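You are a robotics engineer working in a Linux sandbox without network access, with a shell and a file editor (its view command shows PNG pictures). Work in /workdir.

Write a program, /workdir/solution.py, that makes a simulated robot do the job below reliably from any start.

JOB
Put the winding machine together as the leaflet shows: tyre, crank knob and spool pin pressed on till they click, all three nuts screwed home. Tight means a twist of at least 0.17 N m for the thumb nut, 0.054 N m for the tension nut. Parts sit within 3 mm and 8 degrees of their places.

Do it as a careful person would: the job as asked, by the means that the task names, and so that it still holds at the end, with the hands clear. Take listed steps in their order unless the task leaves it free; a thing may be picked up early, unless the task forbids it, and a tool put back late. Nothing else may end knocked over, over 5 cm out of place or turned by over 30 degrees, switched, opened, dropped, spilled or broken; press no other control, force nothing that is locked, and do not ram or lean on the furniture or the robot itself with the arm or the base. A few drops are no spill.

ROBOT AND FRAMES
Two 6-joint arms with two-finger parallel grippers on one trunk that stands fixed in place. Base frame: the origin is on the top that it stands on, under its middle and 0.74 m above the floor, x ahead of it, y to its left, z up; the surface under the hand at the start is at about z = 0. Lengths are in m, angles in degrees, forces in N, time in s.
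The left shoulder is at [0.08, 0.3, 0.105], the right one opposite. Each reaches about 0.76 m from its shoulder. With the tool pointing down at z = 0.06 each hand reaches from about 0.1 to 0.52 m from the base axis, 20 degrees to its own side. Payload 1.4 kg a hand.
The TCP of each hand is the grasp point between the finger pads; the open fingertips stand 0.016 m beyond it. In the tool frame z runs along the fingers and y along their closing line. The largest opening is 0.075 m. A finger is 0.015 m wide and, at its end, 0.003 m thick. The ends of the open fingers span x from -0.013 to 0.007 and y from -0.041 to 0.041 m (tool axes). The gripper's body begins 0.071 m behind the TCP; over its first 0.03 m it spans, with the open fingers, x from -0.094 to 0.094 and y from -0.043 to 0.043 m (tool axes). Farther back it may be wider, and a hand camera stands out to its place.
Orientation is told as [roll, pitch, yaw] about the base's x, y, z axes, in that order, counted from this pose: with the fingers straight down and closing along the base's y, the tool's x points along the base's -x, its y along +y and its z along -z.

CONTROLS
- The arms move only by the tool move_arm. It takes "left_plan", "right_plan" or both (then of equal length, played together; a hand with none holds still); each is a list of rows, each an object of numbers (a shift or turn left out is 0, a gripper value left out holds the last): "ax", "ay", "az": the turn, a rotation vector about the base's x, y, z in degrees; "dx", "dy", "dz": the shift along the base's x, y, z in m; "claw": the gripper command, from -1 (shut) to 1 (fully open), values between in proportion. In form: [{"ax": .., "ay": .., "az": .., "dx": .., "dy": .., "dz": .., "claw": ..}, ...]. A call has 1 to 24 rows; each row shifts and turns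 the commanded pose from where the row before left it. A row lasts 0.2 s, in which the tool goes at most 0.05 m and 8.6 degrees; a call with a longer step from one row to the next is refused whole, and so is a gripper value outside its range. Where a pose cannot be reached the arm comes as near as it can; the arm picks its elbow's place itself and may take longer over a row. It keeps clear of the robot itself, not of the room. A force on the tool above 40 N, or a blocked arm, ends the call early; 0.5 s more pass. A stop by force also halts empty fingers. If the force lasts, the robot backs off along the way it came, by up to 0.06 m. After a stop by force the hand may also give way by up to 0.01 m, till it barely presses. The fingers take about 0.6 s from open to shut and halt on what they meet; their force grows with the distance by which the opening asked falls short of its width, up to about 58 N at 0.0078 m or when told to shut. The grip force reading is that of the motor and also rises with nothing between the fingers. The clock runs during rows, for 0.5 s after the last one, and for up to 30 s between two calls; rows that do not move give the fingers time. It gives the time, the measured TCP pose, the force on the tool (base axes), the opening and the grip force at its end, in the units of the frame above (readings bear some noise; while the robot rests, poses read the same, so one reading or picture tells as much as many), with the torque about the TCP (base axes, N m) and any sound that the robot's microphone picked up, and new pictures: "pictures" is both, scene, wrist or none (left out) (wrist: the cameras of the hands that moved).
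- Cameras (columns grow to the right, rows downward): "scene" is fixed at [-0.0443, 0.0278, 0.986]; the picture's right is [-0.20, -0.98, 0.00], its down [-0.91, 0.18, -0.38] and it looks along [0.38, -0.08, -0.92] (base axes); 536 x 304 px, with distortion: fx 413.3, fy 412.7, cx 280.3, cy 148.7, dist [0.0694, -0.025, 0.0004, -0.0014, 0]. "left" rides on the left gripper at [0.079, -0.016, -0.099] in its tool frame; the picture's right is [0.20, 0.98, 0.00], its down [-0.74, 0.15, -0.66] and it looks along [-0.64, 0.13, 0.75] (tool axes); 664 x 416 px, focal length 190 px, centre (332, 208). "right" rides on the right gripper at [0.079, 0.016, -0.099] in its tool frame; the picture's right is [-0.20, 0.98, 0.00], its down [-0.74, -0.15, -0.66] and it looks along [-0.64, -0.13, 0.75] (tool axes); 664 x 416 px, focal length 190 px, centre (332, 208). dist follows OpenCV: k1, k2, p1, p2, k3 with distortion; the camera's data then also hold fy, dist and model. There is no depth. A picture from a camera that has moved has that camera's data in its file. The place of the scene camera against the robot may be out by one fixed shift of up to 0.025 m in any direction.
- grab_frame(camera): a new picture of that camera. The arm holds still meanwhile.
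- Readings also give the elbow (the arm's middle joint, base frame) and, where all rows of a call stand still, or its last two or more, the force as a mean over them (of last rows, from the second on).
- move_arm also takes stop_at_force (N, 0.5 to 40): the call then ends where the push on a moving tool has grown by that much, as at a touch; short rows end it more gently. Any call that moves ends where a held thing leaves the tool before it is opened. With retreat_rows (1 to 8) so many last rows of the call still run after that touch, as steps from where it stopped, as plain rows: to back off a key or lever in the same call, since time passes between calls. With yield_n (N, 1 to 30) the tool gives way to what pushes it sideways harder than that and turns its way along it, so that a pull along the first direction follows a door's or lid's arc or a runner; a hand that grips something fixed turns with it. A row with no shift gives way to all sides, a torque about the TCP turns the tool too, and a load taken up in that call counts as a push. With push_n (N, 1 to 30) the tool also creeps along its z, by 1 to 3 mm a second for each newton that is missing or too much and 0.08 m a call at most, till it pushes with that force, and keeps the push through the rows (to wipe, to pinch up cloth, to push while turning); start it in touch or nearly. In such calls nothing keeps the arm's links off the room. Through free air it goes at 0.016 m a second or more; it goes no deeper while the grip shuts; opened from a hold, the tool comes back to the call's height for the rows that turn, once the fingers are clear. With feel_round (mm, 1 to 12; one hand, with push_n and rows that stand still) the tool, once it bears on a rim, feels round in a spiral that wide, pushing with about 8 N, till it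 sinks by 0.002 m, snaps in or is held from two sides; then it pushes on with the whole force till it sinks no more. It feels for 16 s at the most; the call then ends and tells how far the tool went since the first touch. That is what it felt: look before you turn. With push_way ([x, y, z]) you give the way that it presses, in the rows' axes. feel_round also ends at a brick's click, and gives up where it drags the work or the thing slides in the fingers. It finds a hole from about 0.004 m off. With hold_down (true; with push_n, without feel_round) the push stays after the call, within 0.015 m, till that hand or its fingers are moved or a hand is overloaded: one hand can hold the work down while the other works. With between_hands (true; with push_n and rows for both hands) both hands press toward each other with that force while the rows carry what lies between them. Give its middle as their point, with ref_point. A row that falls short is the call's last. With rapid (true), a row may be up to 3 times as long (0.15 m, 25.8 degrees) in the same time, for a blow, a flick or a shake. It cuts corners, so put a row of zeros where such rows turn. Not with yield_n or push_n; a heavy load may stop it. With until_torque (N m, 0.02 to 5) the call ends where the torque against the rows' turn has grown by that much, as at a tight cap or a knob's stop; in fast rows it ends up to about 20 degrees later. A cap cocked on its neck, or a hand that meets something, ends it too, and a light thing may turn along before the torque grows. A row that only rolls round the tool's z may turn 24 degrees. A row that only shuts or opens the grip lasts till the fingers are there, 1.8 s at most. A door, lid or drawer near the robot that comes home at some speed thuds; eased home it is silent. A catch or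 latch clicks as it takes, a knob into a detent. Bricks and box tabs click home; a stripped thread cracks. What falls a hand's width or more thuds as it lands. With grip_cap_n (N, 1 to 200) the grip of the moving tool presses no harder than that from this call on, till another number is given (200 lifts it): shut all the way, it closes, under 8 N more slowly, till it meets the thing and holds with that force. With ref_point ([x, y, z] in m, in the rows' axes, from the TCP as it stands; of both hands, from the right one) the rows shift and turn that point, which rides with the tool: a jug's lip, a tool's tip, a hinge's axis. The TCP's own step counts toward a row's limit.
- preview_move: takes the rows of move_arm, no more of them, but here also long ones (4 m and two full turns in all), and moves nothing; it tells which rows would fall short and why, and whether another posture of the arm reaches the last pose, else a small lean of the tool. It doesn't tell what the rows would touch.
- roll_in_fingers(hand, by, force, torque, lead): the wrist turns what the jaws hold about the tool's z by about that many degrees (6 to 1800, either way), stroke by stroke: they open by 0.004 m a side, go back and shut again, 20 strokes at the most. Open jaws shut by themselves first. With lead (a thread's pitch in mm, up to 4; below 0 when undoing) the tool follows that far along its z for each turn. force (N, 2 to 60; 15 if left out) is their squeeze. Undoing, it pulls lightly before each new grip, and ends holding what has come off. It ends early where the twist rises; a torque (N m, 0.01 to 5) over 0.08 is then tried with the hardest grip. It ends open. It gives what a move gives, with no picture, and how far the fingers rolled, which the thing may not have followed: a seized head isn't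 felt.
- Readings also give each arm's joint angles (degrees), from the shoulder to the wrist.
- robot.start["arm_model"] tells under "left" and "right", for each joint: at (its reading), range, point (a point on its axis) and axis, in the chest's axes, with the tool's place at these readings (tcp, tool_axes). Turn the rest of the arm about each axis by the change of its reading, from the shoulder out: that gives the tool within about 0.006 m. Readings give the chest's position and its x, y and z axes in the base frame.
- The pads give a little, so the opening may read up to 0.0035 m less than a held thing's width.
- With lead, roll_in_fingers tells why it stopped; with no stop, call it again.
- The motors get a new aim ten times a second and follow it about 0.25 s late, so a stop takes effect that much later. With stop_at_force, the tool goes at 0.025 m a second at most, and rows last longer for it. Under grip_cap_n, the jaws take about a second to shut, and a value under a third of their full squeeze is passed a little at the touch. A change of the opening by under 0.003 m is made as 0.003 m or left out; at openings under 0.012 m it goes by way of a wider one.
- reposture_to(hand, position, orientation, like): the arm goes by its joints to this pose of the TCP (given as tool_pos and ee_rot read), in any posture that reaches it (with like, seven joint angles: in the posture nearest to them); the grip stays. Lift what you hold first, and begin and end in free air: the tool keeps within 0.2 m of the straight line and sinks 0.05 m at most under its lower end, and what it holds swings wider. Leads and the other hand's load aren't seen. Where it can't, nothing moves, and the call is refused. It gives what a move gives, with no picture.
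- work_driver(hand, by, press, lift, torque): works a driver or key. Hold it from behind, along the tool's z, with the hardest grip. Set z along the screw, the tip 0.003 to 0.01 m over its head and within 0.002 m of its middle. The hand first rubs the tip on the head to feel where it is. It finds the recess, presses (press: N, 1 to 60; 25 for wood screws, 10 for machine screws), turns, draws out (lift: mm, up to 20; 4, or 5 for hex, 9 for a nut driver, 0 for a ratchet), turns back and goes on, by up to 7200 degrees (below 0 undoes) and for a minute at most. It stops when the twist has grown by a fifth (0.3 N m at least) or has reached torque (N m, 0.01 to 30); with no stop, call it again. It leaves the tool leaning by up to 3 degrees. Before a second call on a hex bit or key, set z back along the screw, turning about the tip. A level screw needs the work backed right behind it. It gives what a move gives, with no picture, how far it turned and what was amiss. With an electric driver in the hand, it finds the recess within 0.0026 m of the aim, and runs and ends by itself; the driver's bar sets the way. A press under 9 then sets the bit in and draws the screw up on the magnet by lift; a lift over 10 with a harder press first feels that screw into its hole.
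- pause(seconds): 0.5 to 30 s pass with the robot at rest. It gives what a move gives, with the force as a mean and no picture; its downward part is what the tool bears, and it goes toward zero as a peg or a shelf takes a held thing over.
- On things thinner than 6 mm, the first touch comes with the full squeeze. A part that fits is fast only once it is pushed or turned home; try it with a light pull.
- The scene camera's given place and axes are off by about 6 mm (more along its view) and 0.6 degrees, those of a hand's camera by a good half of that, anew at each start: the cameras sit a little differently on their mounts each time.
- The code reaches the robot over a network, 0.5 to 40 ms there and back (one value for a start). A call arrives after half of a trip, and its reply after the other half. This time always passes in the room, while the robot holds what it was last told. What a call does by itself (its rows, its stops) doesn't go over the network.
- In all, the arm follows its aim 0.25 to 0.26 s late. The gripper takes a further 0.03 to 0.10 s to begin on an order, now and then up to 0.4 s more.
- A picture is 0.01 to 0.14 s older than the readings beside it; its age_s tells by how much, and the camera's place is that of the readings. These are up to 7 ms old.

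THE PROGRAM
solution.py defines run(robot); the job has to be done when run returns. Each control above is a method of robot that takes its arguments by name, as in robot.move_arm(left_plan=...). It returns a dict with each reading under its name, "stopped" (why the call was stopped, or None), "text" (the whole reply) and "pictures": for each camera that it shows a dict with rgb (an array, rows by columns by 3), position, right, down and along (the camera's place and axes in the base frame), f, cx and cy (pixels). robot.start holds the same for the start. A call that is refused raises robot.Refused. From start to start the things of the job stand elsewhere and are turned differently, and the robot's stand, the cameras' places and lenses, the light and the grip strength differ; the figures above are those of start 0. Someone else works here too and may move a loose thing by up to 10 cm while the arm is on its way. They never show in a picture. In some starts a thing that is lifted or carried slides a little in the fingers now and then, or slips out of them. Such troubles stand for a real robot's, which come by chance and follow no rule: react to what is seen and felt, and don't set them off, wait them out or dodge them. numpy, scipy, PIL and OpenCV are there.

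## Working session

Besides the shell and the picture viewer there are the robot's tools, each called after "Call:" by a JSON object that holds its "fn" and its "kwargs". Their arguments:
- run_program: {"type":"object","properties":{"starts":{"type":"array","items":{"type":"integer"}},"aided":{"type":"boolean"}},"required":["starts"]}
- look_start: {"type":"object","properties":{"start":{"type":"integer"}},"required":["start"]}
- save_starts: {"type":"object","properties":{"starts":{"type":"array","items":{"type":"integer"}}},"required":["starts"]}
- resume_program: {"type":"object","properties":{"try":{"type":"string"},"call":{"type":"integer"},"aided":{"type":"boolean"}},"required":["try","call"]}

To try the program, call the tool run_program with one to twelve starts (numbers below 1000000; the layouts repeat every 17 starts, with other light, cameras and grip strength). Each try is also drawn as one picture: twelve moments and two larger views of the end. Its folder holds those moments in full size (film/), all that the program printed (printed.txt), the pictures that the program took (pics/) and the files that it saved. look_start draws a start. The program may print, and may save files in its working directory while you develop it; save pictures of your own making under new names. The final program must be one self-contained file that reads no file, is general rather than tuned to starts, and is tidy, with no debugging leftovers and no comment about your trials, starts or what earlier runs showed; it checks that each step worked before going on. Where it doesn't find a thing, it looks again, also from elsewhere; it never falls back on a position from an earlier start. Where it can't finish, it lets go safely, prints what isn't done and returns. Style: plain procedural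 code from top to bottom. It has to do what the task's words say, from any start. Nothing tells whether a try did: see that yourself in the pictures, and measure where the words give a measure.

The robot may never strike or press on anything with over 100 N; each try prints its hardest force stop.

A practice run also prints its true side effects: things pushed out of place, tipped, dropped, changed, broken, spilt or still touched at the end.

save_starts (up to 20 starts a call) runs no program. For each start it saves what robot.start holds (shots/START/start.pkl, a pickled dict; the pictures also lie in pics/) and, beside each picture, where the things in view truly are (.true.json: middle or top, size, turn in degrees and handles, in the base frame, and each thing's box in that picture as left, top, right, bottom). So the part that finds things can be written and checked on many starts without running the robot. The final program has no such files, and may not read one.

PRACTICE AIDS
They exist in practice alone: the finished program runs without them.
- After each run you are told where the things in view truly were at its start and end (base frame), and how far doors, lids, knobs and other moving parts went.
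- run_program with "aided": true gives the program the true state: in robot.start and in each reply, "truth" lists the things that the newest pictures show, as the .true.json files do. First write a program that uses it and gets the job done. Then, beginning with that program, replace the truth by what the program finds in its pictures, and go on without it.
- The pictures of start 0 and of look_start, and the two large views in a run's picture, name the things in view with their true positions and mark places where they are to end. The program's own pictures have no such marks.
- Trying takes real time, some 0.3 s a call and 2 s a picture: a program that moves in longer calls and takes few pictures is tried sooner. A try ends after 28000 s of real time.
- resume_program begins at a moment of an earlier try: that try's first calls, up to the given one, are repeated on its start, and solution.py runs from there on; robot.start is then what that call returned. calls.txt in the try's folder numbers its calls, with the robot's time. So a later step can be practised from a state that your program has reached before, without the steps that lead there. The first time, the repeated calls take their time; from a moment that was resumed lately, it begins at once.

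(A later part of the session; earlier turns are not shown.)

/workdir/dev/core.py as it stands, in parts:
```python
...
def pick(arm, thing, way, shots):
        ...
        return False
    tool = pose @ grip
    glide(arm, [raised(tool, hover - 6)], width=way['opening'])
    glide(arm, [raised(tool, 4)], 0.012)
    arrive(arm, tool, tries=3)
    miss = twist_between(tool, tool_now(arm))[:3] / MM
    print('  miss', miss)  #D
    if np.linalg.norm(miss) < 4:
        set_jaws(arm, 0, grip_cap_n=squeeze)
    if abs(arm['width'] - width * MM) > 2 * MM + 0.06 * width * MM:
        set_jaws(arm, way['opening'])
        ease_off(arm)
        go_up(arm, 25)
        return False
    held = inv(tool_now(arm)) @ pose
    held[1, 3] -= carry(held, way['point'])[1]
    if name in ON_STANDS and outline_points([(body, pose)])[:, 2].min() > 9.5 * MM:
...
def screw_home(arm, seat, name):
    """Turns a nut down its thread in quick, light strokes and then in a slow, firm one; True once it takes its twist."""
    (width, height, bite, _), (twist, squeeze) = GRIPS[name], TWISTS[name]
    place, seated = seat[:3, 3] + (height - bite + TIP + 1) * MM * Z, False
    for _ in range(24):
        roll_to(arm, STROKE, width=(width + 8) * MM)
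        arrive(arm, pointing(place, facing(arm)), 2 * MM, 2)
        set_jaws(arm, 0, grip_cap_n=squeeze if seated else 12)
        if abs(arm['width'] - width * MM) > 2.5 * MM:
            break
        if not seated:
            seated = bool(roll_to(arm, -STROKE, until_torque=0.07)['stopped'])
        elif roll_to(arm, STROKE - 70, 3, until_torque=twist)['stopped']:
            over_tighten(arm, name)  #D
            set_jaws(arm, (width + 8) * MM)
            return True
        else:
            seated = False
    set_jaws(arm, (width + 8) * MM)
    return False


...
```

```bash
cd /workdir; for s in 0 9 8 2; do echo "######## $s"; grep -v "^  #\|^  shot\|roll tip\|base found\|^learn" runs/023_start$s/log.txt | cut -c1-200; done
```

```text
######## 0
READY sim 0 real 0 cpu 0 rss 107
DRAG (-71.9, -22) [-45.   0.   0.] [-44.8  -2.    0.    0.    0.    1.5] spare -3.431631943191571 20.584242318358147 28.015047628805384
SLID [ 6.5 -8.1  0.   0.   0.   3.4] 10.872503063139249
DRAG (82, -22) [ 0. 30.  0.] [-5.  19.   0.   0.   0.  -8.1] spare 10.487098274648442 23.541611093080395 21.89944415566397
SLID [ 3.6 -4.   0.   0.   0.   0.3] 22.808260954092496
SETTLED sim 45 real 59 cpu 3 rss 143
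===== spindle sim 45 real 59 cpu 3 rss 143
LOOK spindle [(0.56, array([357.6, 190.8,  30.1]), 0), (0.56, array([357.6, 190.8,  30. ]), 0)] true [358. 192.  29.] t0
PICK spindle merit 0.41 [0.1 0.1 0.4] {'cost': 0.0, 'direct': 1.0, 'lean': 0.0, 'opening': 25.9, 'room': 4.5, 'rise': 1.2} yaw -15
  miss [0.1 0.7 0. ]
  HELD merit 0.44 found 0.55 [-2.2 -0.4 34. ] axis [ 0.4 -0.2]
  HELD merit 0.40 found 0.55 [-2.5 -0.4 34. ] axis [ 1.  -0.4]
TRY spindle (0, 0) start [-0.4  0.5 -0.2  0.2  0.2 -0.1]
  pushed to -0.6 (want < 4.0 of 15.6) [ 0.6 -0.3 -0.6 -0.3 -0.3 -0.1]
SEEN spindle merit 0.46 [ 0.  -0.8 -0.8] true [-26. -22.] y62 t0 z[14, 60]
===== tyre sim 74 real 98 cpu 4 rss 157
LOOK tyre [(0.79, array([295.4, 217.2,  11. ]), 0)] true [295. 219.  11.] t0
PICK tyre merit 0.61 [ 0.8 -1.2  0.2] {'cost': 0.0, 'direct': 1.0, 'lean': 0.0, 'opening': 39.7, 'room': 4.5, 'rise': 1.3} yaw -15
  miss [0.2 0.2 0.7]
  HELD merit 0.67 found 0.77 [-0.2 -0.3 18. ] axis [1.  0.1]
  HELD merit 0.68 found 0.77 [-0.4 -0.2 18.4] axis [ 1.2 -0. ]
TRY tyre (0, 0) start [ 0.  -0.3  0.5 -0.  -0.  -0.2]
  pushed to -0.0 (want < 14.0 of 44.4) [ 0.4 -1.9 -0.  -0.4 -0.4 -0.3]
  PRESS 5 -1.4420570285201073 0
  PRESS 22 -3.974862927055465 1
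SEEN tyre merit 0.77 [-0.4  0.   0.4] true [-26. -22.] y58 t0 z[16, 26]
===== wheel sim 117 real 167 cpu 5 rss 157
LOOK wheel [(0.61, array([ 374.8, -193.6,   29.2]), 0)] true [ 374. -193.   29.] t0
PICK wheel merit 0.52 [ 0.9 -0.4 -0.7] {'cost': 0.0, 'direct': 1.0, 'lean': 0.0, 'opening': 31.7, 'room': 4.5, 'rise': 0.4} yaw 15
  miss [-0.2 -0.5 -0.8]
  HELD merit 0.52 found 0.62 [-0.3 -0.5 34.1] axis [-0.1  0.1]
  HELD merit 0.54 found 0.64 [-0.1 -0.3 33.9] axis [-0.2  0.1]
TRY wheel (0, 0) start [ 0.4  0.6 -0.1 -0.1  0.1  0. ]
  pushed to -0.1 (want < 3.0 of 15.6) [ 0.2  0.1 -0.1 -0.1  0.1  0. ]
SEEN wheel merit 0.52 [0. 0. 0.] true [ 25. -22.] y138 t0 z[14, 60]
===== spacer sim 149 real 216 cpu 5 rss 157
LOOK spacer [(0.77, array([ 389.8, -291.3,   15.6]), 0)] true [ 478. -358.    8.] t90 [ 389. -291.   16.] t0
PICK spacer merit 0.60 [ 0.6 -1.3  0.2] {'cost': 0.0, 'direct': 1.0, 'lean': 0.0, 'opening': 29.3, 'room': 4.5, 'rise': 0.1} yaw 0
  miss [ 0.7 -0.1  0.1]
  HELD merit 0.61 found 0.78 [ 1.4 -0.4 23.6] axis [1.2 0. ]
  HELD merit 0.60 found 0.75 [ 1.4 -0.4 23.5] axis [1.4 0.1]
TRY spacer (0, 0) start [-0.6  0.1  0.1  0.1  0.  -0. ]
  pushed to -1.2 (want < 5.0 of 39.4) [-0.9  0.3 -1.2  0.1  0.2 -0. ]
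SEEN spacer merit 0.58 [-0.8 -0.8  0.4] true [-310.  293.] y-87 t90 z[-3, 19] [-73. -22.] y-150 t0 z[14, 34]
===== spacer sim 179 real 284 cpu 6 rss 157
LOOK spacer [(0.62, array([ 480. , -359. ,    7.2]), 91), (0.62, array([ 480. , -359. ,    7.3]), 91)] true [ 478. -358.    8.] t90 [324.   4.  24.] t0
PICK spacer merit 0.45 [-0.6 -0.7  0.2] {'cost': 2.4, 'direct': 0.0, 'lean': -55.0, 'opening': 29.3, 'room': 3.7, 'rise': -0.6} yaw -11
  miss [-0.6  0.1 -0. ]
  HELD merit 0.51 found 0.59 [-7.8 -1.  21.6] axis [35.1  0.1]
REST (array([ 350.2, -205.6,    5.5]), np.float64(0.0), array([ 0.6,  0. , -0.8]))
LOOK spacer [(0.7, array([ 354.8, -197.7,   16. ]), 0)] true [ 354. -197.   16.] t180 [324.   4.  24.] t0
PICK spacer merit 0.62 [ 0.2 -0.7 -0.4] {'cost': 0.0, 'direct': 1.0, 'lean': 0.0, 'opening': 29.3, 'room': 4.5, 'rise': 0.5} yaw 20
  miss [ 0.2  0.3 -0.1]
  HELD merit 0.52 found 0.69 [-1.7 -0.4 22.6] axis [1.9 0. ]
  HELD merit 0.42 found 0.58 [-1.8 -0.4 22.7] axis [1.9 0. ]
TRY spacer (0, 0) start [-0.1  0.4 -0.4 -0.1 -0.  -0.1]
  pushed to -0.9 (want < 5.0 of 39.4) [ 0.2  0.5 -0.9  0.5 -0.3 -0.1]
SEEN spacer merit 0.52 [ 0.4  0.  -0.8] true [ 81. -23.] y-3 t180 z[14, 34] [-73. -22.] y-150 t0 z[14, 34]
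===== bar sim 235 real 341 cpu 7 rss 158
LOOK bar [(0.78, array([ 439.1, -265.5,   18.8]), 0)] true [ 438. -266.   17.] t0
PICK bar merit 0.80 [ 0.9 -0.3 -1.5] {'cost': 0.2, 'direct': 1.0, 'lean': 0.0, 'opening': 44.0, 'room': 4.5, 'rise': 2.0} yaw 76
  miss [-0.2  0.3 -1.2]
  HELD merit 0.70 found 0.82 [ 0.3 -0.4 16.2] axis [0.5 0.2]
  HELD merit 0.80 found 0.86 [ 0.5 -0.5 16.2] axis [0.5 0.7]
TRY bar (0, 0) start [-0.3  0.1  0.7  0.2 -0.   0.1]
  wiggle at 5.755540397047357
  pushed to 5.1 (want < 3.0 of 26.4) [-0.5 -0.3  5.1  1.1 -0.8  0. ]
  HELD merit 0.80 found 0.85 [ 0.5 -0.5 16.1] axis [0.5 0.9]
TRY bar (0, 0) start [ 0.2  0.5 -0.4  0.1 -0.1 -0. ]
  wiggle at 5.510397957904901
  pushed to 0.9 (want < 3.0 of 26.4) [ 0.8  0.9  0.9  1.7 -1.  -0. ]
SEEN bar merit 0.76 [ 0.  -0.4 -1.6] true [  5. -22.] y0 t0 z[34, 42]
END sim 288 real 403 cpu 8 rss 158
######## 9
READY sim 0 real 0 cpu 0 rss 107
DRAG (-25.5, -22) [-45.   0.   0.] [-44.8  -1.    0.    0.    0.    1.8] spare -0.819160699535193 28.88666087062547 17.43984196106921
SLID [ 9.4 -6.6  0.   0.   0.   4.6] 22.46935530154559
SETTLED sim 24 real 33 cpu 2 rss 143
===== disc sim 24 real 33 cpu 2 rss 143
LOOK disc [(0.63, array([351.1, 247. ,  15.2]), 0)] true [347. 310.  16.] t0 [351. 248.  16.] t0
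PICK disc merit 0.39 [0.6 0.1 0.1] {'cost': 0.0, 'direct': 1.0, 'lean': 0.0, 'opening': 40.0, 'room': 4.5, 'rise': -0.8} yaw -15
  miss [ 1.  -0.4  0.4]
  HELD merit 0.55 found 0.67 [ 0.5 -0.1 15.9] axis [ 1.1 -0.3]
  HELD merit 0.56 found 0.69 [ 0.3  0.  16.1] axis [ 1.  -0.4]
TRY disc (0, 0) start [-0.5 -0.3 -0.2  0.1 -0.1  0.1]
  pushed to -3.3 (want < 4.0 of 23.0) [ 0.6 -0.2 -3.3 -0.5 -0.6  0.1]
SEEN disc merit 0.46 [-0.8  0.4  0.4] true [  35. -314.] y116 t0 z[13, 19] [-44.  38.] y73 t0 z[22, 28]
===== disc sim 50 real 70 cpu 2 rss 156
LOOK disc [(0.6, array([348.1, 308.9,  16.4]), 0), (0.42, array([349.9, 310.6,  12.1]), 0)] true [347. 310.  16.] t0 [285. -46.  25.] t0
PICK disc merit 0.47 [ 0.5 -0.1  0.3] {'cost': 0.0, 'direct': 1.0, 'lean': 0.0, 'opening': 40.0, 'room': 4.5, 'rise': 0.4} yaw 0
  miss [-0.2 -0.5 -0.6]
  HELD merit 0.56 found 0.67 [-0.6  0.  13.2] axis [1.1 0. ]
  HELD merit 0.53 found 0.69 [-0.7 -0.1 13.4] axis [ 0.9 -0.2]
TRY disc (0, 0) start [ 0.3  0.3  0.   0.1  0.  -0. ]
  pushed to -0.2 (want < 4.0 of 17.0) [ 0.  -0.8 -0.2 -0.5 -0.1 -0.1]
SEEN disc merit 0.46 [-0.4  0.4  1.2] true [-44.  38.] y59 t0 z[28, 34] [-44.  38.] y72 t0 z[22, 28]
===== tension nut sim 79 real 108 cpu 3 rss 156
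LOOK tension nut [(0.67, array([259.5, 158.6,  11.5]), 0)] true [259. 159.  13.] t0
PICK tension nut merit 0.53 [-0.2  0.1  0.3] {'cost': 2.8, 'direct': 0.0, 'lean': 15.0, 'opening': 27.2, 'room': 0.7, 'rise': -1.5} yaw -120
  miss [ 0.1  0.2 -0.4]
  HELD merit 0.54 found 0.69 [ 0.5 -0.2 22.4] axis [-15.6   0.1]
REST (array([293.1, 224.3,   6. ]), np.float64(0.0), array([-0.3,  0. , -1. ]))
LOOK tension nut [(0.79, array([291.1, 224.6,  13.3]), 0)] true [291. 224.  13.] t0
PICK tension nut merit 0.59 [ 0.4 -0.6 -0.1] {'cost': 0.0, 'direct': 1.0, 'lean': 0.0, 'opening': 35.2, 'room': 4.5, 'rise': 0.3} yaw -15
  miss [-0.4  0.1 -1.1]
  HELD merit 0.59 found 0.75 [ 0.3 -0.3 20. ] axis [-0.8 -0.1]
  HELD merit 0.56 found 0.69 [ 0.2 -0.3 20.3] axis [-1.2 -0. ]
TRY tension nut (0, 0) start [0.1 0.1 1.1 0.1 0.  0.1]
  pushed to 3.6 (want < 8.6 of 11.0) [-0.2 -0.6  3.6 -0.1 -0.1 -0. ]
OVERTIGHTEN tension nut j6 87.82603303295775
  ot 
  ot 
  ot 
SEEN tension nut merit 0.54 [0.4 0.  0.8] true [-44.  38.] y-74 t0 z[35, 49]
===== spool pin sim 252 real 379 cpu 5 rss 158
LOOK spool pin [(0.66, array([420.2, 244.8,  14.8]), 99), (0.66, array([420.2, 244.8,  14.8]), 99)] true?
PICK spool pin merit 0.66 [-0.6 -0.1  0.1] {'cost': 3.8, 'direct': 0.0, 'lean': 100.0, 'opening': 19.9, 'room': 4.5, 'rise': 1.5} yaw -95
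  miss [-0.7  0.5 -0.6]
  HELD merit 0.70 found 0.82 [25.3 -0.4  5.4] axis [-56.7   0.1]
REST (array([308.5, 248. ,  17.6]), np.float64(99.0), array([ 0., -0., -1.]))
LOOK spool pin [(0.69, array([294.6, 222. ,  13.6]), 99), (0.69, array([294.6, 222. ,  13.6]), 99)] true?
PICK spool pin merit 0.56 [ 0.3 -1.1 -0.2] {'cost': 3.2, 'direct': 0.0, 'lean': -55.0, 'opening': 19.9, 'room': 4.5, 'rise': 0.6} yaw 52
  miss [-0.4  0.2  0.2]
  HELD merit 0.50 found 0.71 [-21.4   0.1  26.3] axis [47.2 -0.2]
REST (array([293.5, 222.4,   6.5]), np.float64(4.000000000000042), array([ 0.8, -0. , -0.6]))
LOOK spool pin [(0.69, array([295.1, 222.6,  35.2]), 0)] true?
PICK spool pin merit 0.56 [ 0.3  0.3 -0. ] {'cost': 0.0, 'direct': 1.0, 'lean': 0.0, 'opening': 33.8, 'room': 4.5, 'rise': 0.8} yaw -24
  miss [-0.1 -0.3  0.2]
  HELD merit 0.66 found 0.77 [ 0.2 -0.3 18.6] axis [-0.3  0.4]
  HELD merit 0.65 found 0.76 [ 0.3 -0.4 18.5] axis [-0.5  0.3]
TRY spool pin (0, 0) start [-0.6 -0.1 -0.6  0.3  0.  -0.1]
  PRESS 22 -3.167730270916899 1
  pushed to -3.2 (want < 3.5 of 7.6) [-0.5 -0.2 -3.2 -0.6 -0.5 -0.1]
SEEN spool pin merit 0.74 [ 0.4 -0.8 -2. ] true?
===== spool sim 340 real 490 cpu 7 rss 159
LOOK spool [(0.75, array([447. , 324.9,  31. ]), 0)] true [446. 326.  28.] t0
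PICK spool merit 0.63 [ 0.3 -0.8 -0.3] {'cost': 0.9, 'direct': 1.0, 'lean': 0.0, 'opening': 36.8, 'room': 3.1, 'rise': 4.0} yaw 0
  miss [ 0.4  0.2 -0.5]
  HELD merit 0.63 found 0.79 [ 0.6 -0.4 18.6] axis [-0.4  0.4]
  HELD merit 0.63 found 0.76 [ 0.6 -0.4 18.7] axis [-0.5  0.2]
TRY spool (0, 0) start [ 0.2 -0.5  0.6 -0.1 -0.2  0.2]
  pushed to 43.9 (want < 6.0 of 45.0) [-0.  -1.2 43.9 -0.9 -0.4  0.1]
  HELD merit 0.65 found 0.77 [ 0.5 -0.3 18.7] axis [-0.5  0.2]
TRY spool (0, 0) start [ 0.3  0.3 -0.3  0.1  0.1 -0.1]
  pushed to 0.2 (want < 6.0 of 45.0) [ 1.1 -0.9  0.2 -0.3 -0.1 -0. ]
SEEN spool merit 0.65 [0.  0.4 0. ] true [55. 42.] y-106 t1 z[26, 69]
END sim 388 real 565 cpu 8 rss 159
######## 8
READY sim 0 real 0 cpu 1 rss 107
DRAG (-71.9, -22) [-150.    0.    0.] [-95.    2.3   0.    0.    0.   42.7] spare -34.73645275820564 26.71937053271911 15.22882473544443
SLID [7.  7.7 0.  0.  0.  6.6] 23.66455818671692
SETTLED sim 24 real 28 cpu 2 rss 144
===== spool pin sim 24 real 28 cpu 2 rss 144
LOOK spool pin [(0.68, array([361.8, 265.8,  13. ]), 99), (0.68, array([361.8, 265.8,  13.1]), 99)] true?
PICK spool pin merit 0.50 [-0.3  1.1  0.2] {'cost': 5.0, 'direct': 0.0, 'lean': -65.0, 'opening': 19.9, 'room': 4.4, 'rise': -0.0} yaw 44
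  miss [0.5 0.1 0. ]
  HELD merit 0.34 found 0.56 [-25.3   0.1  23.4] axis [52.1 -0.1]
REST (array([311.6, 195.7,  17.6]), np.float64(99.0), array([-0.6, -0. , -0.8]))
LOOK spool pin [(0.72, array([290.7, 214.3,  12.7]), 99), (0.71, array([290.6, 214.3,  12.8]), 99)] true?
PICK spool pin merit 0.57 [ 0.   0.7 -0.3] {'cost': 4.8, 'direct': 0.0, 'lean': -65.0, 'opening': 19.9, 'room': 4.4, 'rise': -0.4} yaw -32
  miss [ 0.1 -0.3 -0.2]
  HELD merit 0.46 found 0.67 [-24.1   0.   22.9] axis [51.9 -0.1]
REST (array([289.7, 206.4,   7.9]), np.float64(11.999999999999988), array([ 0.8, -0. , -0.6]))
LOOK spool pin [(0.73, array([292.7, 204. ,  34.4]), 0), (0.37, array([290.7, 205.4,  39.6]), 0)] true?
PICK spool pin merit 0.59 [ 0.1 -0.8  0.6] {'cost': 0.0, 'direct': 1.0, 'lean': 0.0, 'opening': 33.8, 'room': 4.5, 'rise': 0.0} yaw -15
  miss [ 0.6 -0.1 -0.1]
  HELD merit 0.60 found 0.74 [ 1.  -0.1 18. ] axis [-0.6 -0.2]
  HELD merit 0.57 found 0.77 [ 0.9 -0.  18.4] axis [-1.1 -0.7]
TRY spool pin (0, 0) start [ 0.2 -0.4 -0.8 -0.2 -0.2  0.1]
  PRESS 22 -4.536067578488074 1
  pushed to -4.5 (want < 3.5 of 7.6) [-1.9 -0.4 -4.6 -1.9 -0.4 -0. ]
SEEN spool pin merit 0.63 [ 0.   0.4 -0.8] true?
===== spool sim 107 real 170 cpu 4 rss 159
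LOOK spool [(0.74, array([416.6, 260.5,  29.3]), 0)] true [418. 261.  28.] t0
PICK spool merit 0.64 [-0.2  0.4 -0.4] {'cost': 0.0, 'direct': 1.0, 'lean': 0.0, 'opening': 41.8, 'room': 4.5, 'rise': 2.4} yaw 0
  miss [ 0.8  0.4 -0.6]
  HELD merit 0.66 found 0.77 [ 1.2 -0.  17.3] axis [-0.1 -0.2]
  HELD merit 0.63 found 0.77 [ 1.8 -0.3 16.9] axis [-0.3 -0. ]
TRY spool (0, 0) start [-0.2  0.   0.4 -0.2 -0.1 -0.2]
  pushed to 44.0 (want < 6.0 of 45.0) [-0.2 -0.4 44.  -0.4 -0.2 -0.2]
  HELD merit 0.62 found 0.76 [ 1.9 -0.3 16.9] axis [-0.4  0. ]
TRY spool (0, 0) start [-0.4 -0.4 -0.7  0.3  0.2  0.1]
  pushed to 1.9 (want < 6.0 of 45.0) [-0.  -0.2  1.9  0.3  0.2  0.2]
SEEN spool merit 0.65 [-0.4  0.   0.8] true [56. 42.] y-125 t0 z[26, 69]
===== spindle sim 147 real 241 cpu 5 rss 159
LOOK spindle [(0.39, array([256.1, 339.8,  29.4]), 0), (0.39, array([256.1, 339.8,  29.3]), 0)] true [260. 342.  29.] t0
PICK spindle merit 0.42 [-0.8  0.1 -0.2] {'cost': 0.0, 'direct': 1.0, 'lean': 0.0, 'opening': 25.9, 'room': 4.5, 'rise': 0.5} yaw 15
  miss [0.7 0.4 0.7]
  HELD merit 0.48 found 0.63 [-0.7  0.  33.9] axis [ 0.2 -0.2]
  HELD merit 0.44 found 0.62 [-1.  -0.1 33.6] axis [ 0.8 -0.4]
TRY spindle (0, 0) start [ 0.1 -0.3  0.  -0.   0.3 -0. ]
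  pushed to -1.0 (want < 4.0 of 15.6) [ 0.8 -0.6 -1.  -0.   0.1 -0. ]
SEEN spindle merit 0.54 [ 0.8 -0.8 -1.2] true [-26. -22.] y-33 t0 z[14, 60]
===== bobbin sim 178 real 270 cpu 6 rss 159
LOOK bobbin [(0.62, array([242.2, 280. ,  10. ]), 0)] true [244. 281.  12.] t0
PICK bobbin merit 0.48 [-0.2 -0.5  0.1] {'cost': 0.0, 'direct': 1.0, 'lean': 0.0, 'opening': 34.0, 'room': 4.5, 'rise': -1.7} yaw 0
  miss [ 0.5 -0.2 -0. ]
  HELD merit 0.55 found 0.75 [ 0.7  0.1 16.7] axis [-2.1  0.2]
  HELD merit 0.59 found 0.71 [ 1.1  0.1 16.3] axis [-2.6  0.1]
TRY bobbin (0, 0) start [-0.1  0.1  0.   0.2  0.1 -0.1]
  pushed to -2.6 (want < 4.0 of 14.4) [ 0.7 -1.4 -2.6 -0.6 -0.3 -0.1]
SEEN bobbin merit 0.54 [ 0.  -0.8 -0.8] true [-26. -23.] y105 t0 z[46, 58]
END sim 215 real 306 cpu 6 rss 159
######## 2
READY sim 0 real 0 cpu 0 rss 106
DRAG (-25.5, -22) [-165.  -30.    0.] [-151.5  -20.4    0.     0.     0.    28.3] spare -145.27529406551687 -45.21303639594998 15.757288732984264
SLID [ 2.5  6.5  0.   0.   0.  22.2] -29.247254658508083
DRAG (-25.5, -22) [-30. -15.   0.] [-29.4 -12.6   0.    0.    0.    4.1] spare -28.621519173410103 -6.426221690701728 18.50478103969587
SLID [7.8 8.7 0.  0.  0.  6.6] -8.135596679711643
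DRAG (26.1, -22) [-15. -15.   0.] [-13.2 -14.9   0.    0.    0.   -3. ] spare -7.343540037607843 5.523860822662541 17.790255047976224
SLID [ 6.6  3.5  0.   0.   0.  -3. ] -2.3539838752448805
DRAG (82, -22) [-15. -15.   0.] [ -7.  -12.    0.    0.    0.   -5.8] spare -2.5419957998046305 3.6672873137383877 14.540823721329241
SLID [ 5.4 13.1  0.   0.   0.   0.5] -9.517974964818986
SETTLED sim 97 real 133 cpu 6 rss 144
===== spool pin sim 97 real 133 cpu 6 rss 144
LOOK spool pin [(0.69, array([432.6, 371.5,  12.3]), 100), (0.69, array([432.6, 371.5,  12.2]), 100)] true [434. 369.  13.] t99
PICK spool pin merit 0.25 [ 0.4  0.5 -0.1] {'cost': 4.9, 'direct': 0.0, 'lean': -65.0, 'opening': 19.9, 'room': 4.4, 'rise': -0.9} yaw 46
  miss [ 0.2  0.1 -0.4]
  HELD merit 0.41 found 0.66 [-25.5   0.1  22.6] axis [50.6  0. ]
REST (array([330. , 190.2,   1.9]), np.float64(11.999999999999988), array([ 0.8,  0. , -0.6]))
LOOK spool pin [(0.61, array([332.6, 191.2,  28.5]), 0), (0.25, array([333.4, 194.9,  27.5]), 0)] true [331. 191.  29.] t0
PICK spool pin merit 0.49 [ 0.3 -0.4 -0. ] {'cost': 0.0, 'direct': 1.0, 'lean': 0.0, 'opening': 33.8, 'room': 4.5, 'rise': 0.1} yaw -15
  miss [-0.4  0.1 -0.1]
  HELD merit 0.51 found 0.66 [-1.1  0.1 18.2] axis [0.8 0.6]
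  HELD merit 0.54 found 0.64 [-1.3  0.3 18.6] axis [0.2 1.2]
TRY spool pin (0, 0) start [-0.1  0.7 -0.8  0.2  0.1  0.1]
  PRESS 22 -2.016526626834278 1
  pushed to -2.0 (want < 3.5 of 7.6) [-0.5 -0.3 -2.  -1.1 -0.1  0.1]
SEEN spool pin merit 0.65 [-0.4  0.   0.4] true?
===== spool sim 162 real 254 cpu 8 rss 159
LOOK spool [(0.72, array([431.2, 421.8,  27.6]), 0)] true [431. 420.  28.] t0
PICK spool merit 0.53 [-0.7  0.1  0.2] {'cost': 0.2, 'direct': 1.0, 'lean': 0.0, 'opening': 41.8, 'room': 4.5, 'rise': 0.7} yaw 90
  miss [-0.4 -0.8  0.3]
  HELD merit 0.59 found 0.76 [-0.2  0.4 16.1] axis [-0.3 -0.2]
  HELD merit 0.55 found 0.71 [ 0.2  0.2 15.6] axis [-0.3 -0.3]
TRY spool (0, 0) start [-0.1  0.3  0.3 -0.1  0.  -0.1]
  pushed to 1.1 (want < 6.0 of 45.0) [ 0.3 -0.8  1.1 -0.1 -0.  -0.2]
SEEN spool merit 0.62 [ 0.  -0.4  0.4] true [55. 43.] y173 t0 z[26, 69]
===== disc sim 198 real 292 cpu 9 rss 159
LOOK disc [(0.5, array([357.2, 412. ,  14.8]), 0), (0.49, array([357.5, 412.1,  13.4]), 0)] true [357. 411.  16.] t0 [357. 349.  16.] t0
PICK disc merit 0.49 [ 1.1  0.2 -0.2] {'cost': 0.0, 'direct': 1.0, 'lean': 0.0, 'opening': 40.0, 'room': 4.5, 'rise': -1.2} yaw 15
  miss [ 0.  -0.1 -1.4]
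  HELD merit 0.54 found 0.69 [-0.3  0.4 13.8] axis [ 1.3 -0.2]
  HELD merit 0.59 found 0.71 [-0.4  0.4 13.9] axis [ 1.7 -0.1]
TRY disc (0, 0) start [-0.2  0.2 -1.1  0.2  0.3 -0.1]
  pushed to -2.8 (want < 4.0 of 23.0) [ 1.1 -1.9 -2.8 -0.1  0.  -0. ]
SEEN disc merit 0.42 [-0.4 -0.8 -0.4] true [-46.  38.] y-101 t0 z[22, 28] [-131.  301.] y-33 t0 z[13, 19]
===== disc sim 226 real 321 cpu 9 rss 159
LOOK disc [(0.61, array([357.3, 349.4,  15.7]), 0)] true [182. 135.  25.] t0 [357. 349.  16.] t0
PICK disc merit 0.51 [0.2 0.1 0.4] {'cost': 0.0, 'direct': 1.0, 'lean': 0.0, 'opening': 40.0, 'room': 4.5, 'rise': -0.3} yaw 15
  miss [-0.1  0.3  0.9]
  HELD merit 0.56 found 0.68 [-0.3 -0.  15.1] axis [0.1 0. ]
  HELD merit 0.59 found 0.71 [-0.4  0.1 15.2] axis [0.8 0.3]
TRY disc (0, 0) start [ 0.1  0.6 -0.3 -0.2  0.1 -0.1]
  pushed to -0.3 (want < 4.0 of 17.0) [ 0.4 -0.2 -0.3 -0.4 -0.1 -0.2]
SEEN disc merit 0.48 [ 0.  -0.4  0. ] true [-46.  38.] y-101 t0 z[22, 28] [-46.  38.] y-102 t0 z[28, 34]
===== tension nut sim 254 real 350 cpu 10 rss 159
LOOK tension nut [(0.76, array([399.6, 282.9,  12.6]), 0)] true [398. 281.  13.] t0
PICK tension nut merit 0.60 [-0.2 -0.6 -0.2] {'cost': 0.0, 'direct': 1.0, 'lean': 0.0, 'opening': 35.2, 'room': 4.5, 'rise': -0.3} yaw 0
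  miss [-0.4 -0.3 -0.7]
  HELD merit 0.57 found 0.74 [-0.9  0.1 19.2] axis [-0.7  0.2]
  HELD merit 0.38 found 0.56 [-0.9  0.1 18.6] axis [0.9 0.1]
TRY tension nut (0, 0) start [ 0.2 -0.2 -0.4  0.1 -0.   0. ]
  pushed to 5.6 (want < 8.6 of 11.0) [-0.2  0.5  5.6  0.1 -0.1 -0.1]
SEEN tension nut merit 0.58 [ 0.  -0.4  0.8] true [-46.  38.] y-65 t0 z[35, 49]
END sim 382 real 587 cpu 11 rss 159
```

```bash
cd /workdir; awk '/===== tension nut/,/SEEN tension/' runs/023_start9/log.txt | grep -v "^  shot\|base found" | sed -n '/TRY/,$p' | cut -c1-230 | sed 's/until_torque/ut/; s/grip_cap_n/cap/' | tail -n 110
```

```text
  #115 t139.4 l  n9 d[0. 0. 0.] {'ut': 0.07}-> p[288.3 -55.6  60.9] F[ 1 -2  1] T[-0.07, 0.01, 0.04] w21.1 g8  
  roll tip [ 0.   0.1 -0. ] lag [ 0.1 -0.2  0. ] j6 -97
  #116 t141.9 l  n10 d[0. 0. 0.] c29 -> p[287.6 -54.2  59.7] F[ 4 -6  1] T[0.06, 0.0, -0.1] w29.2 g0  
  roll tip [-0.2  0.1 -0. ] lag [ 0.2 -0.3  0. ] j6 97
  #117 t143.2 l  n1 d[0. 0. 0.] c0 {'cap': 12}-> p[287.6 -53.3  59. ] F[ 2 -2  1] T[0.08, 0.06, 0.02] w20.7 g15  
  #118 t146.4 l  n9 d[0. 0. 0.] {'ut': 0.07}-> p[288.2 -55.6  58.7] F[-1  4  0] T[-0.05, 0.03, 0.08] w20.7 g15  
  roll tip [ 0.1  0.4 -0. ] lag [-0.1 -0.4  0. ] j6 -98
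  #119 t148.9 l  n10 d[0. 0. 0.] c29 -> p[287.6 -53.1  61.1] F[ 5 -7  1] T[0.08, 0.0, -0.06] w28.9 g0  
  roll tip [-0.3 -0.4  0. ] lag [-0.  -0.2  0. ] j6 98
  #120 t150.2 l  n1 d[0. 0. 0.] c0 {'cap': 12}-> p[287.9 -52.4  61.1] F[-1  2 -1] T[-0.06, -0.05, 0.01] w21.1 g7  
  #121 t153.9 l  n9 d[0. 0. 0.] {'ut': 0.07}-> p[287.2 -55.8  60.8] F[ 1 -3  2] T[0.03, 0.09, 0.04] w20.7 g10  
  roll tip [-0.4  0.4 -0. ] lag [ 0.3 -0.6  0. ] j6 -98
  #122 t156.6 l  n10 d[0. 0. 0.] c29 -> p[287.7 -54.   60.3] F[ 5 -6  1] T[0.08, 0.01, -0.04] w28.9 g0  
  roll tip [ 0.3 -0.2  0. ] lag [ 0.1 -0.5  0. ] j6 97
  #123 t157.9 l  n1 d[0. 0. 0.] c0 {'cap': 12}-> p[287.7 -52.9  60.8] F[ 0 -1  0] T[0.05, 0.03, 0.0] w21.1 g12  
  #124 t161.6 l  n9 d[0. 0. 0.] {'ut': 0.07}-> p[286.7 -56.3  61.3] F[ 4 -9  2] T[0.13, 0.13, 0.02] w21.1 g12  
  roll tip [-0.6 -0.4  0. ] lag [0.6 0.1 0. ] j6 -98
  #125 t164.7 l  n10 d[0. 0. 0.] c29 -> p[288.  -53.3  60.4] F[ 5 -7  1] T[0.05, 0.0, -0.04] w28.9 g0  
  roll tip [ 0.6  0.4 -0. ] lag [ 0.3 -0.1  0. ] j6 98
  #126 t165.9 l  n1 d[0. 0. 0.] c0 {'cap': 12}-> p[287.6 -53.3  59.7] F[ 1 -2  0] T[0.1, 0.04, -0.04] w21.4 g7  
  #127 t169.4 l  n9 d[0. 0. 0.] {'ut': 0.07}-> p[288.3 -54.9  59.5] F[-2  2  0] T[-0.03, 0.05, 0.09] w21.4 g6  
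  roll tip [0.6 0.2 0. ] lag [-0.1 -0.3  0. ] j6 -98
  #128 t172.1 l  n10 d[0. 0. 0.] c29 -> p[287.5 -53.4  60.7] F[0 0 0] T[0.03, -0.06, -0.08] w29.2 g0  
  roll tip [-0.5 -0.1 -0. ] lag [ 0.1 -0.2  0. ] j6 97
  #129 t173.4 l  n1 d[0. 0. 0.] c0 {'cap': 12}-> p[286.8 -53.3  60.5] F[-4  4  1] T[-0.09, -0.03, -0.01] w21.1 g14  
  #130 t177.8 l  n9 d[0. 0. 0.] {'ut': 0.07}-> p[287.9 -55.4  60. ] F[-2  5  0] T[0.03, 0.05, 0.08] w21.1 g15  
  roll tip [-0.   0.1 -0. ] lag [ 0.  -0.5  0. ] j6 -97
  #131 t180.5 l  n10 d[0. 0. 0.] c29 -> p[288.8 -53.2  60.5] F[ 4 -5  1] T[0.09, -0.03, -0.05] w29.2 g0  
  roll tip [-0.  -0.2  0. ] lag [ 0.  -0.4  0. ] j6 97
  #132 t181.8 l  n1 d[0. 0. 0.] c0 {'cap': 12}-> p[287.7 -52.9  61.4] F[-1  0 -1] T[0.04, 0.07, -0.03] w21.4 g8  
  #133 t185.0 l  n9 d[0. 0. 0.] {'ut': 0.07}-> p[286.3 -56.4  61.3] F[-1  3  0] T[-0.07, 0.07, 0.08] w21.4 g7  
  roll tip [ 0.  -0.1  0. ] lag [ 0.1 -0.2  0. ] j6 -97
  #134 t187.7 l  n10 d[0. 0. 0.] c29 -> p[288.3 -53.8  60.3] F[ 2 -3  0] T[0.04, -0.06, -0.06] w29.6 g0  
  roll tip [-0.   0.2 -0. ] lag [ 0.1 -0.4  0. ] j6 97
  #135 t189.1 l  n1 d[0. 0. 0.] c0 {'cap': 12}-> p[287.4 -52.9  59.9] F[-2  1  1] T[-0.05, 0.0, 0.02] w21.1 g15  
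  #136 t193.4 l  n9 d[0. 0. 0.] {'ut': 0.07}-> p[288.  -55.2  59.7] F[-2  3  0] T[-0.01, 0.01, 0.04] w21.1 g15  
  roll tip [-0.2  0.5 -0. ] lag [ 0.1 -0.5  0. ] j6 -98
  #137 t196.3 l  n10 d[0. 0. 0.] c29 -> p[289.  -53.3  60.3] F[ 5 -6  1] T[0.07, 0.0, -0.06] w29.2 g0  
  roll tip [ 0.  -0.2  0. ] lag [ 0.1 -0.4  0. ] j6 97
  #138 t197.7 l  n1 d[0. 0. 0.] c0 {'cap': 12}-> p[288.1 -52.5  59.7] F[ 1 -2  0] T[0.08, -0.01, 0.04] w21.1 g15  
  #139 t201.2 l  n9 d[0. 0. 0.] {'ut': 0.07}-> p[287.8 -55.6  60.3] F[ 4 -7  0] T[0.13, 0.13, 0.07] w21.1 g15  
  roll tip [-0.3  0.2 -0. ] lag [ 0.4 -0.5  0. ] j6 -97
  #140 t203.9 l  n10 d[0. 0. 0.] c29 -> p[288.  -53.4  59.8] F[ 2 -2  1] T[-0.01, 0.03, -0.08] w29.2 g0  
  roll tip [ 0.5 -0.3  0. ] lag [ 0.1 -0.4  0. ] j6 97
  #141 t205.2 l  n1 d[0. 0. 0.] c0 {'cap': 12}-> p[287.9 -52.2  60. ] F[-3  2  0] T[-0.03, 0.01, 0.02] w21.1 g11  
  #142 t209.1 l  n9 d[0. 0. 0.] {'ut': 0.07}-> p[287.  -55.9  59.5] F[-1  2  0] T[-0.01, 0.03, -0.05] w21.1 g10 stopped in row 9 (left hand): the torque grew by the amount asked; the commanded pose is now the measured on
  roll tip [ 0.4 -0.2  0. ] lag [0. 0. 0.] j6 -82
  #143 t211.8 l  n10 d[0. 0. 0.] c29 -> p[286.5 -56.5  57.6] F[ 6 -7  1] T[0.07, 0.07, -0.08] w28.9 g0  
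  roll tip [ 0.1  0.3 -0. ] lag [-0.1 -0.2  0. ] j6 98
  #144 t212.6 l  n1 d[0.7 2.8 3.9] -> p[287.3 -54.7  62.5] F[ 1 -4  0] T[0.0, 0.05, -0.01] w28.9 g0  
  #145 t213.9 l  n1 d[0. 0. 0.] c0 {'cap': 20}-> p[285.5 -54.8  62.9] F[ 3 -4  0] T[-0.03, 0.08, -0.08] w21.1 g17  
  #146 t215.9 l  n20 d[0. 0. 0.] {'ut': 0.09}-> p[287.2 -53.2  62.7] F[ 0 -1  0] T[0.05, 0.04, -0.04] w20.7 g16 stopped in row 5 (left hand): the torque grew by the amount asked; the commanded pose is now the measured on
  roll tip [ 0. -0.  0.] lag [0. 0. 0.] j6 88
OVERTIGHTEN tension nut j6 87.82603303295775
  #147 t216.6 l  n1 d[0. 0. 0.] c0 {'cap': 200}-> p[287.2 -53.3  62.8] F[1 0 0] T[0.05, 0.04, -0.03] w20.1 g55  
  #148 t217.9 l  n4 d[0. 0. 0.] -> p[287.  -53.3  62.4] F[-3  2  0] T[0.0, -0.06, 0.74] w20.4 g56  
  roll tip [ 0.2  0.5 -0. ] lag [-0.2 -0.5  0. ] j6 83
  #149 t219.4 l  n4 d[0. 0. 0.] -> p[287.3 -53.1  62. ] F[-6  7  0] T[-0.14, -0.17, 0.83] w20.7 g56  
  roll tip [ 0.3  0.3 -0. ] lag [-0.4 -0.8  0. ] j6 75
  #150 t220.7 l  n4 d[0. 0. 0.] -> p[289.3 -52.7  62.2] F[-3  4  0] T[0.08, 0.02, 0.65] w20.7 g56  
  roll tip [-0.4 -0.6  0. ] lag [-0.  -0.3  0. ] j6 65
  #151 t222.1 l  n4 d[0. 0. 0.] -> p[287.9 -53.4  62.3] F[-1  2  0] T[-0.04, 0.05, 0.52] w20.1 g56  
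  roll tip [ 0.  -0.1  0. ] lag [-0.1 -0.2  0. ] j6 56
  #152 t223.4 l  n4 d[0. 0. 0.] -> p[288.6 -53.4  62.2] F[-2  3  0] T[0.0, 0.05, 0.91] w20.4 g56  
  roll tip [ 0.1  0.1 -0. ] lag [-0.2 -0.3  0. ] j6 50
  #153 t224.7 l  n4 d[0. 0. 0.] -> p[287.9 -53.7  61.9] F[-2  4  0] T[-0.06, -0.08, 0.65] w20.7 g56  
  roll tip [-0.1  0.4 -0. ] lag [-0.1 -0.7  0. ] j6 41
  #154 t226.1 l  n4 d[0. 0. 0.] -> p[286.5 -53.3  61.7] F[0 1 0] T[0.01, 0.06, 0.43] w20.4 g56  
  roll tip [-0.2 -0.4  0. ] lag [ 0.1 -0.4  0. ] j6 31
  #155 t227.4 l  n4 d[0. 0. 0.] -> p[287.4 -53.7  61.9] F[-1  2  1] T[0.08, 0.09, 0.77] w20.4 g56  
  roll tip [0.2 0.  0. ] lag [-0.1 -0.4  0. ] j6 25
  ot 
  #156 t228.1 l  n1 d[0. 0. 0.] c0 {'cap': 200}-> p[287.4 -53.7  62. ] F[-1  1  0] T[0.03, 0.11, 0.68] w20.4 g56  
  #157 t229.4 l  n4 d[0. 0. 0.] -> p[286.5 -52.9  61.8] F[-2  2 -1] T[-0.04, 0.08, 0.78] w20.7 g56  
  roll tip [-0.  -0.1  0. ] lag [-0.1 -0.2  0. ] j6 16
  #158 t230.8 l  n4 d[0. 0. 0.] -> p[286.8 -53.2  61.8] F[-3  5  0] T[-0.14, 0.05, 0.54] w20.4 g56  
  roll tip [-0.  -0.4  0. ] lag [-0.1  0.1 -0. ] j6 7
  #159 t232.1 l  n4 d[0. 0. 0.] -> p[287.5 -54.3  62. ] F[-1  3  0] T[-0.05, -0.01, 0.65] w20.4 g56  
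  roll tip [-0.4  0.1 -0. ] lag [0.3 0.  0. ] j6 -0
  #160 t233.7 l  n4 d[0. 0. 0.] -> p[287.2 -54.1  61.8] F[-3  5  0] T[0.02, 0.02, 0.71] w20.7 g56  
  roll tip [-0.1  0.1 -0. ] lag [ 0.4 -0.1  0. ] j6 -7
  #161 t235.0 l  n4 d[0. 0. 0.] -> p[287.8 -56.3  62.3] F[ 2 -3  2] T[0.05, 0.05, 0.55] w20.7 g56  
  roll tip [-0.6 -0.3  0. ] lag [1.  0.2 0. ] j6 -17
  #162 t236.3 l  n4 d[0. 0. 0.] -> p[287.4 -57.2  62.5] F[ 0 -1  0] T[-0.05, -0.01, 0.52] w20.1 g56  
  roll tip [-0.1  0.1 -0. ] lag [1.1 0.1 0. ] j6 -26
  #163 t237.7 l  n4 d[0. 0. 0.] -> p[287.3 -57.3  62.7] F[ 3 -6  2] T[0.05, 0.02, 0.88] w20.4 g56  
  roll tip [-0.6  0.1 -0. ] lag [1.7 0.  0. ] j6 -32
  #164 t239.0 l  n4 d[0. 0. 0.] -> p[286.7 -57.8  63.1] F[ 3 -9  2] T[0.12, 0.16, 0.65] w20.7 g56  
  roll tip [-0.1 -0.1  0. ] lag [1.8 0.1 0. ] j6 -42
  ot 
  #165 t239.7 l  n1 d[0. 0. 0.] c0 {'cap': 200}-> p[286.5 -57.5  62.7] F[ 1 -3  1] T[-0.01, 0.06, 0.54] w20.7 g56  
  #166 t241.1 l  n4 d[0. 0. 0.] -> p[286.8 -56.3  62.8] F[ 2 -2  2] T[-0.1, 0.14, 0.48] w20.4 g56  
  roll tip [ 0.3  0.3 -0. ] lag [ 1.4 -0.3  0. ] j6 -51
  #167 t242.4 l  n4 d[0. 0. 0.] -> p[286.7 -55.5  62.9] F[ 1 -4  0] T[0.13, 0.16, 0.8] w20.4 g56  
  roll tip [-0.4 -0.3  0. ] lag [1.8 0.  0. ] j6 -58
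  #168 t243.7 l  n4 d[0. 0. 0.] -> p[287.8 -55.   62.8] F[ 1 -4  2] T[-0.01, 0.17, 0.74] w20.7 g56  
  roll tip [ 0.3  0.3 -0. ] lag [ 1.5 -0.2  0. ] j6 -67
  #169 t245.0 l  n4 d[0. 0. 0.] -> p[288.9 -54.2  63.4] F[ 5 -8  1] T[0.02, 0.27, 0.55] w20.4 g56  
  roll tip [ 0.3 -0.5  0. ] lag [1.2 0.2 0. ] j6 -77
  #170 t246.4 l  n4 d[0. 0. 0.] -> p[289.4 -54.   63.3] F[ 1 -4  2] T[0.11, 0.1, 0.81] w20.4 g56  
  roll tip [-0.  -0.1  0. ] lag [1.2 0.3 0. ] j6 -85
  #171 t247.7 l  n4 d[0. 0. 0.] -> p[290.9 -54.2  63.7] F[ 4 -8  3] T[0.15, 0.23, 0.82] w20.7 g56  
  roll tip [-0.3 -0.2  0. ] lag [1.5 0.5 0. ] j6 -93
  #172 t249.0 l  n4 d[0. 0. 0.] -> p[291.4 -54.9  63.6] F[ 2 -3  2] T[-0.08, 0.04, 0.56] w20.4 g56  
  roll tip [ 0.2 -0.2  0. ] lag [ 1.3  0.7 -0. ] j6 -104
  ot 
  #173 t250.0 l  n1 d[0. 0. 0.] c29 -> p[291.2 -56.3  64.1] F[ 1 -1  0] T[-0.07, -0.02, 0.05] w29.6 g0  
  #174 t250.9 l  n2 d[ 0.2  0.1 22. ] -> p[288.2 -50.9  79.9] F[ 0  0 -4] T[-0.05, -0.03, 0.06] w29.6 g0  
  #175 t251.7 l  n1 d[ 3.3 -5.5  6.9] -> p[289.9 -56.7  88.6] F[-2  6 -3] T[-0.06, 0.0, -0.06] w29.6 g0  
SEEN tension nut merit 0.54 [0.4 0.  0.8] true [-44.  38.] y-74 t0 z[35, 49]
```

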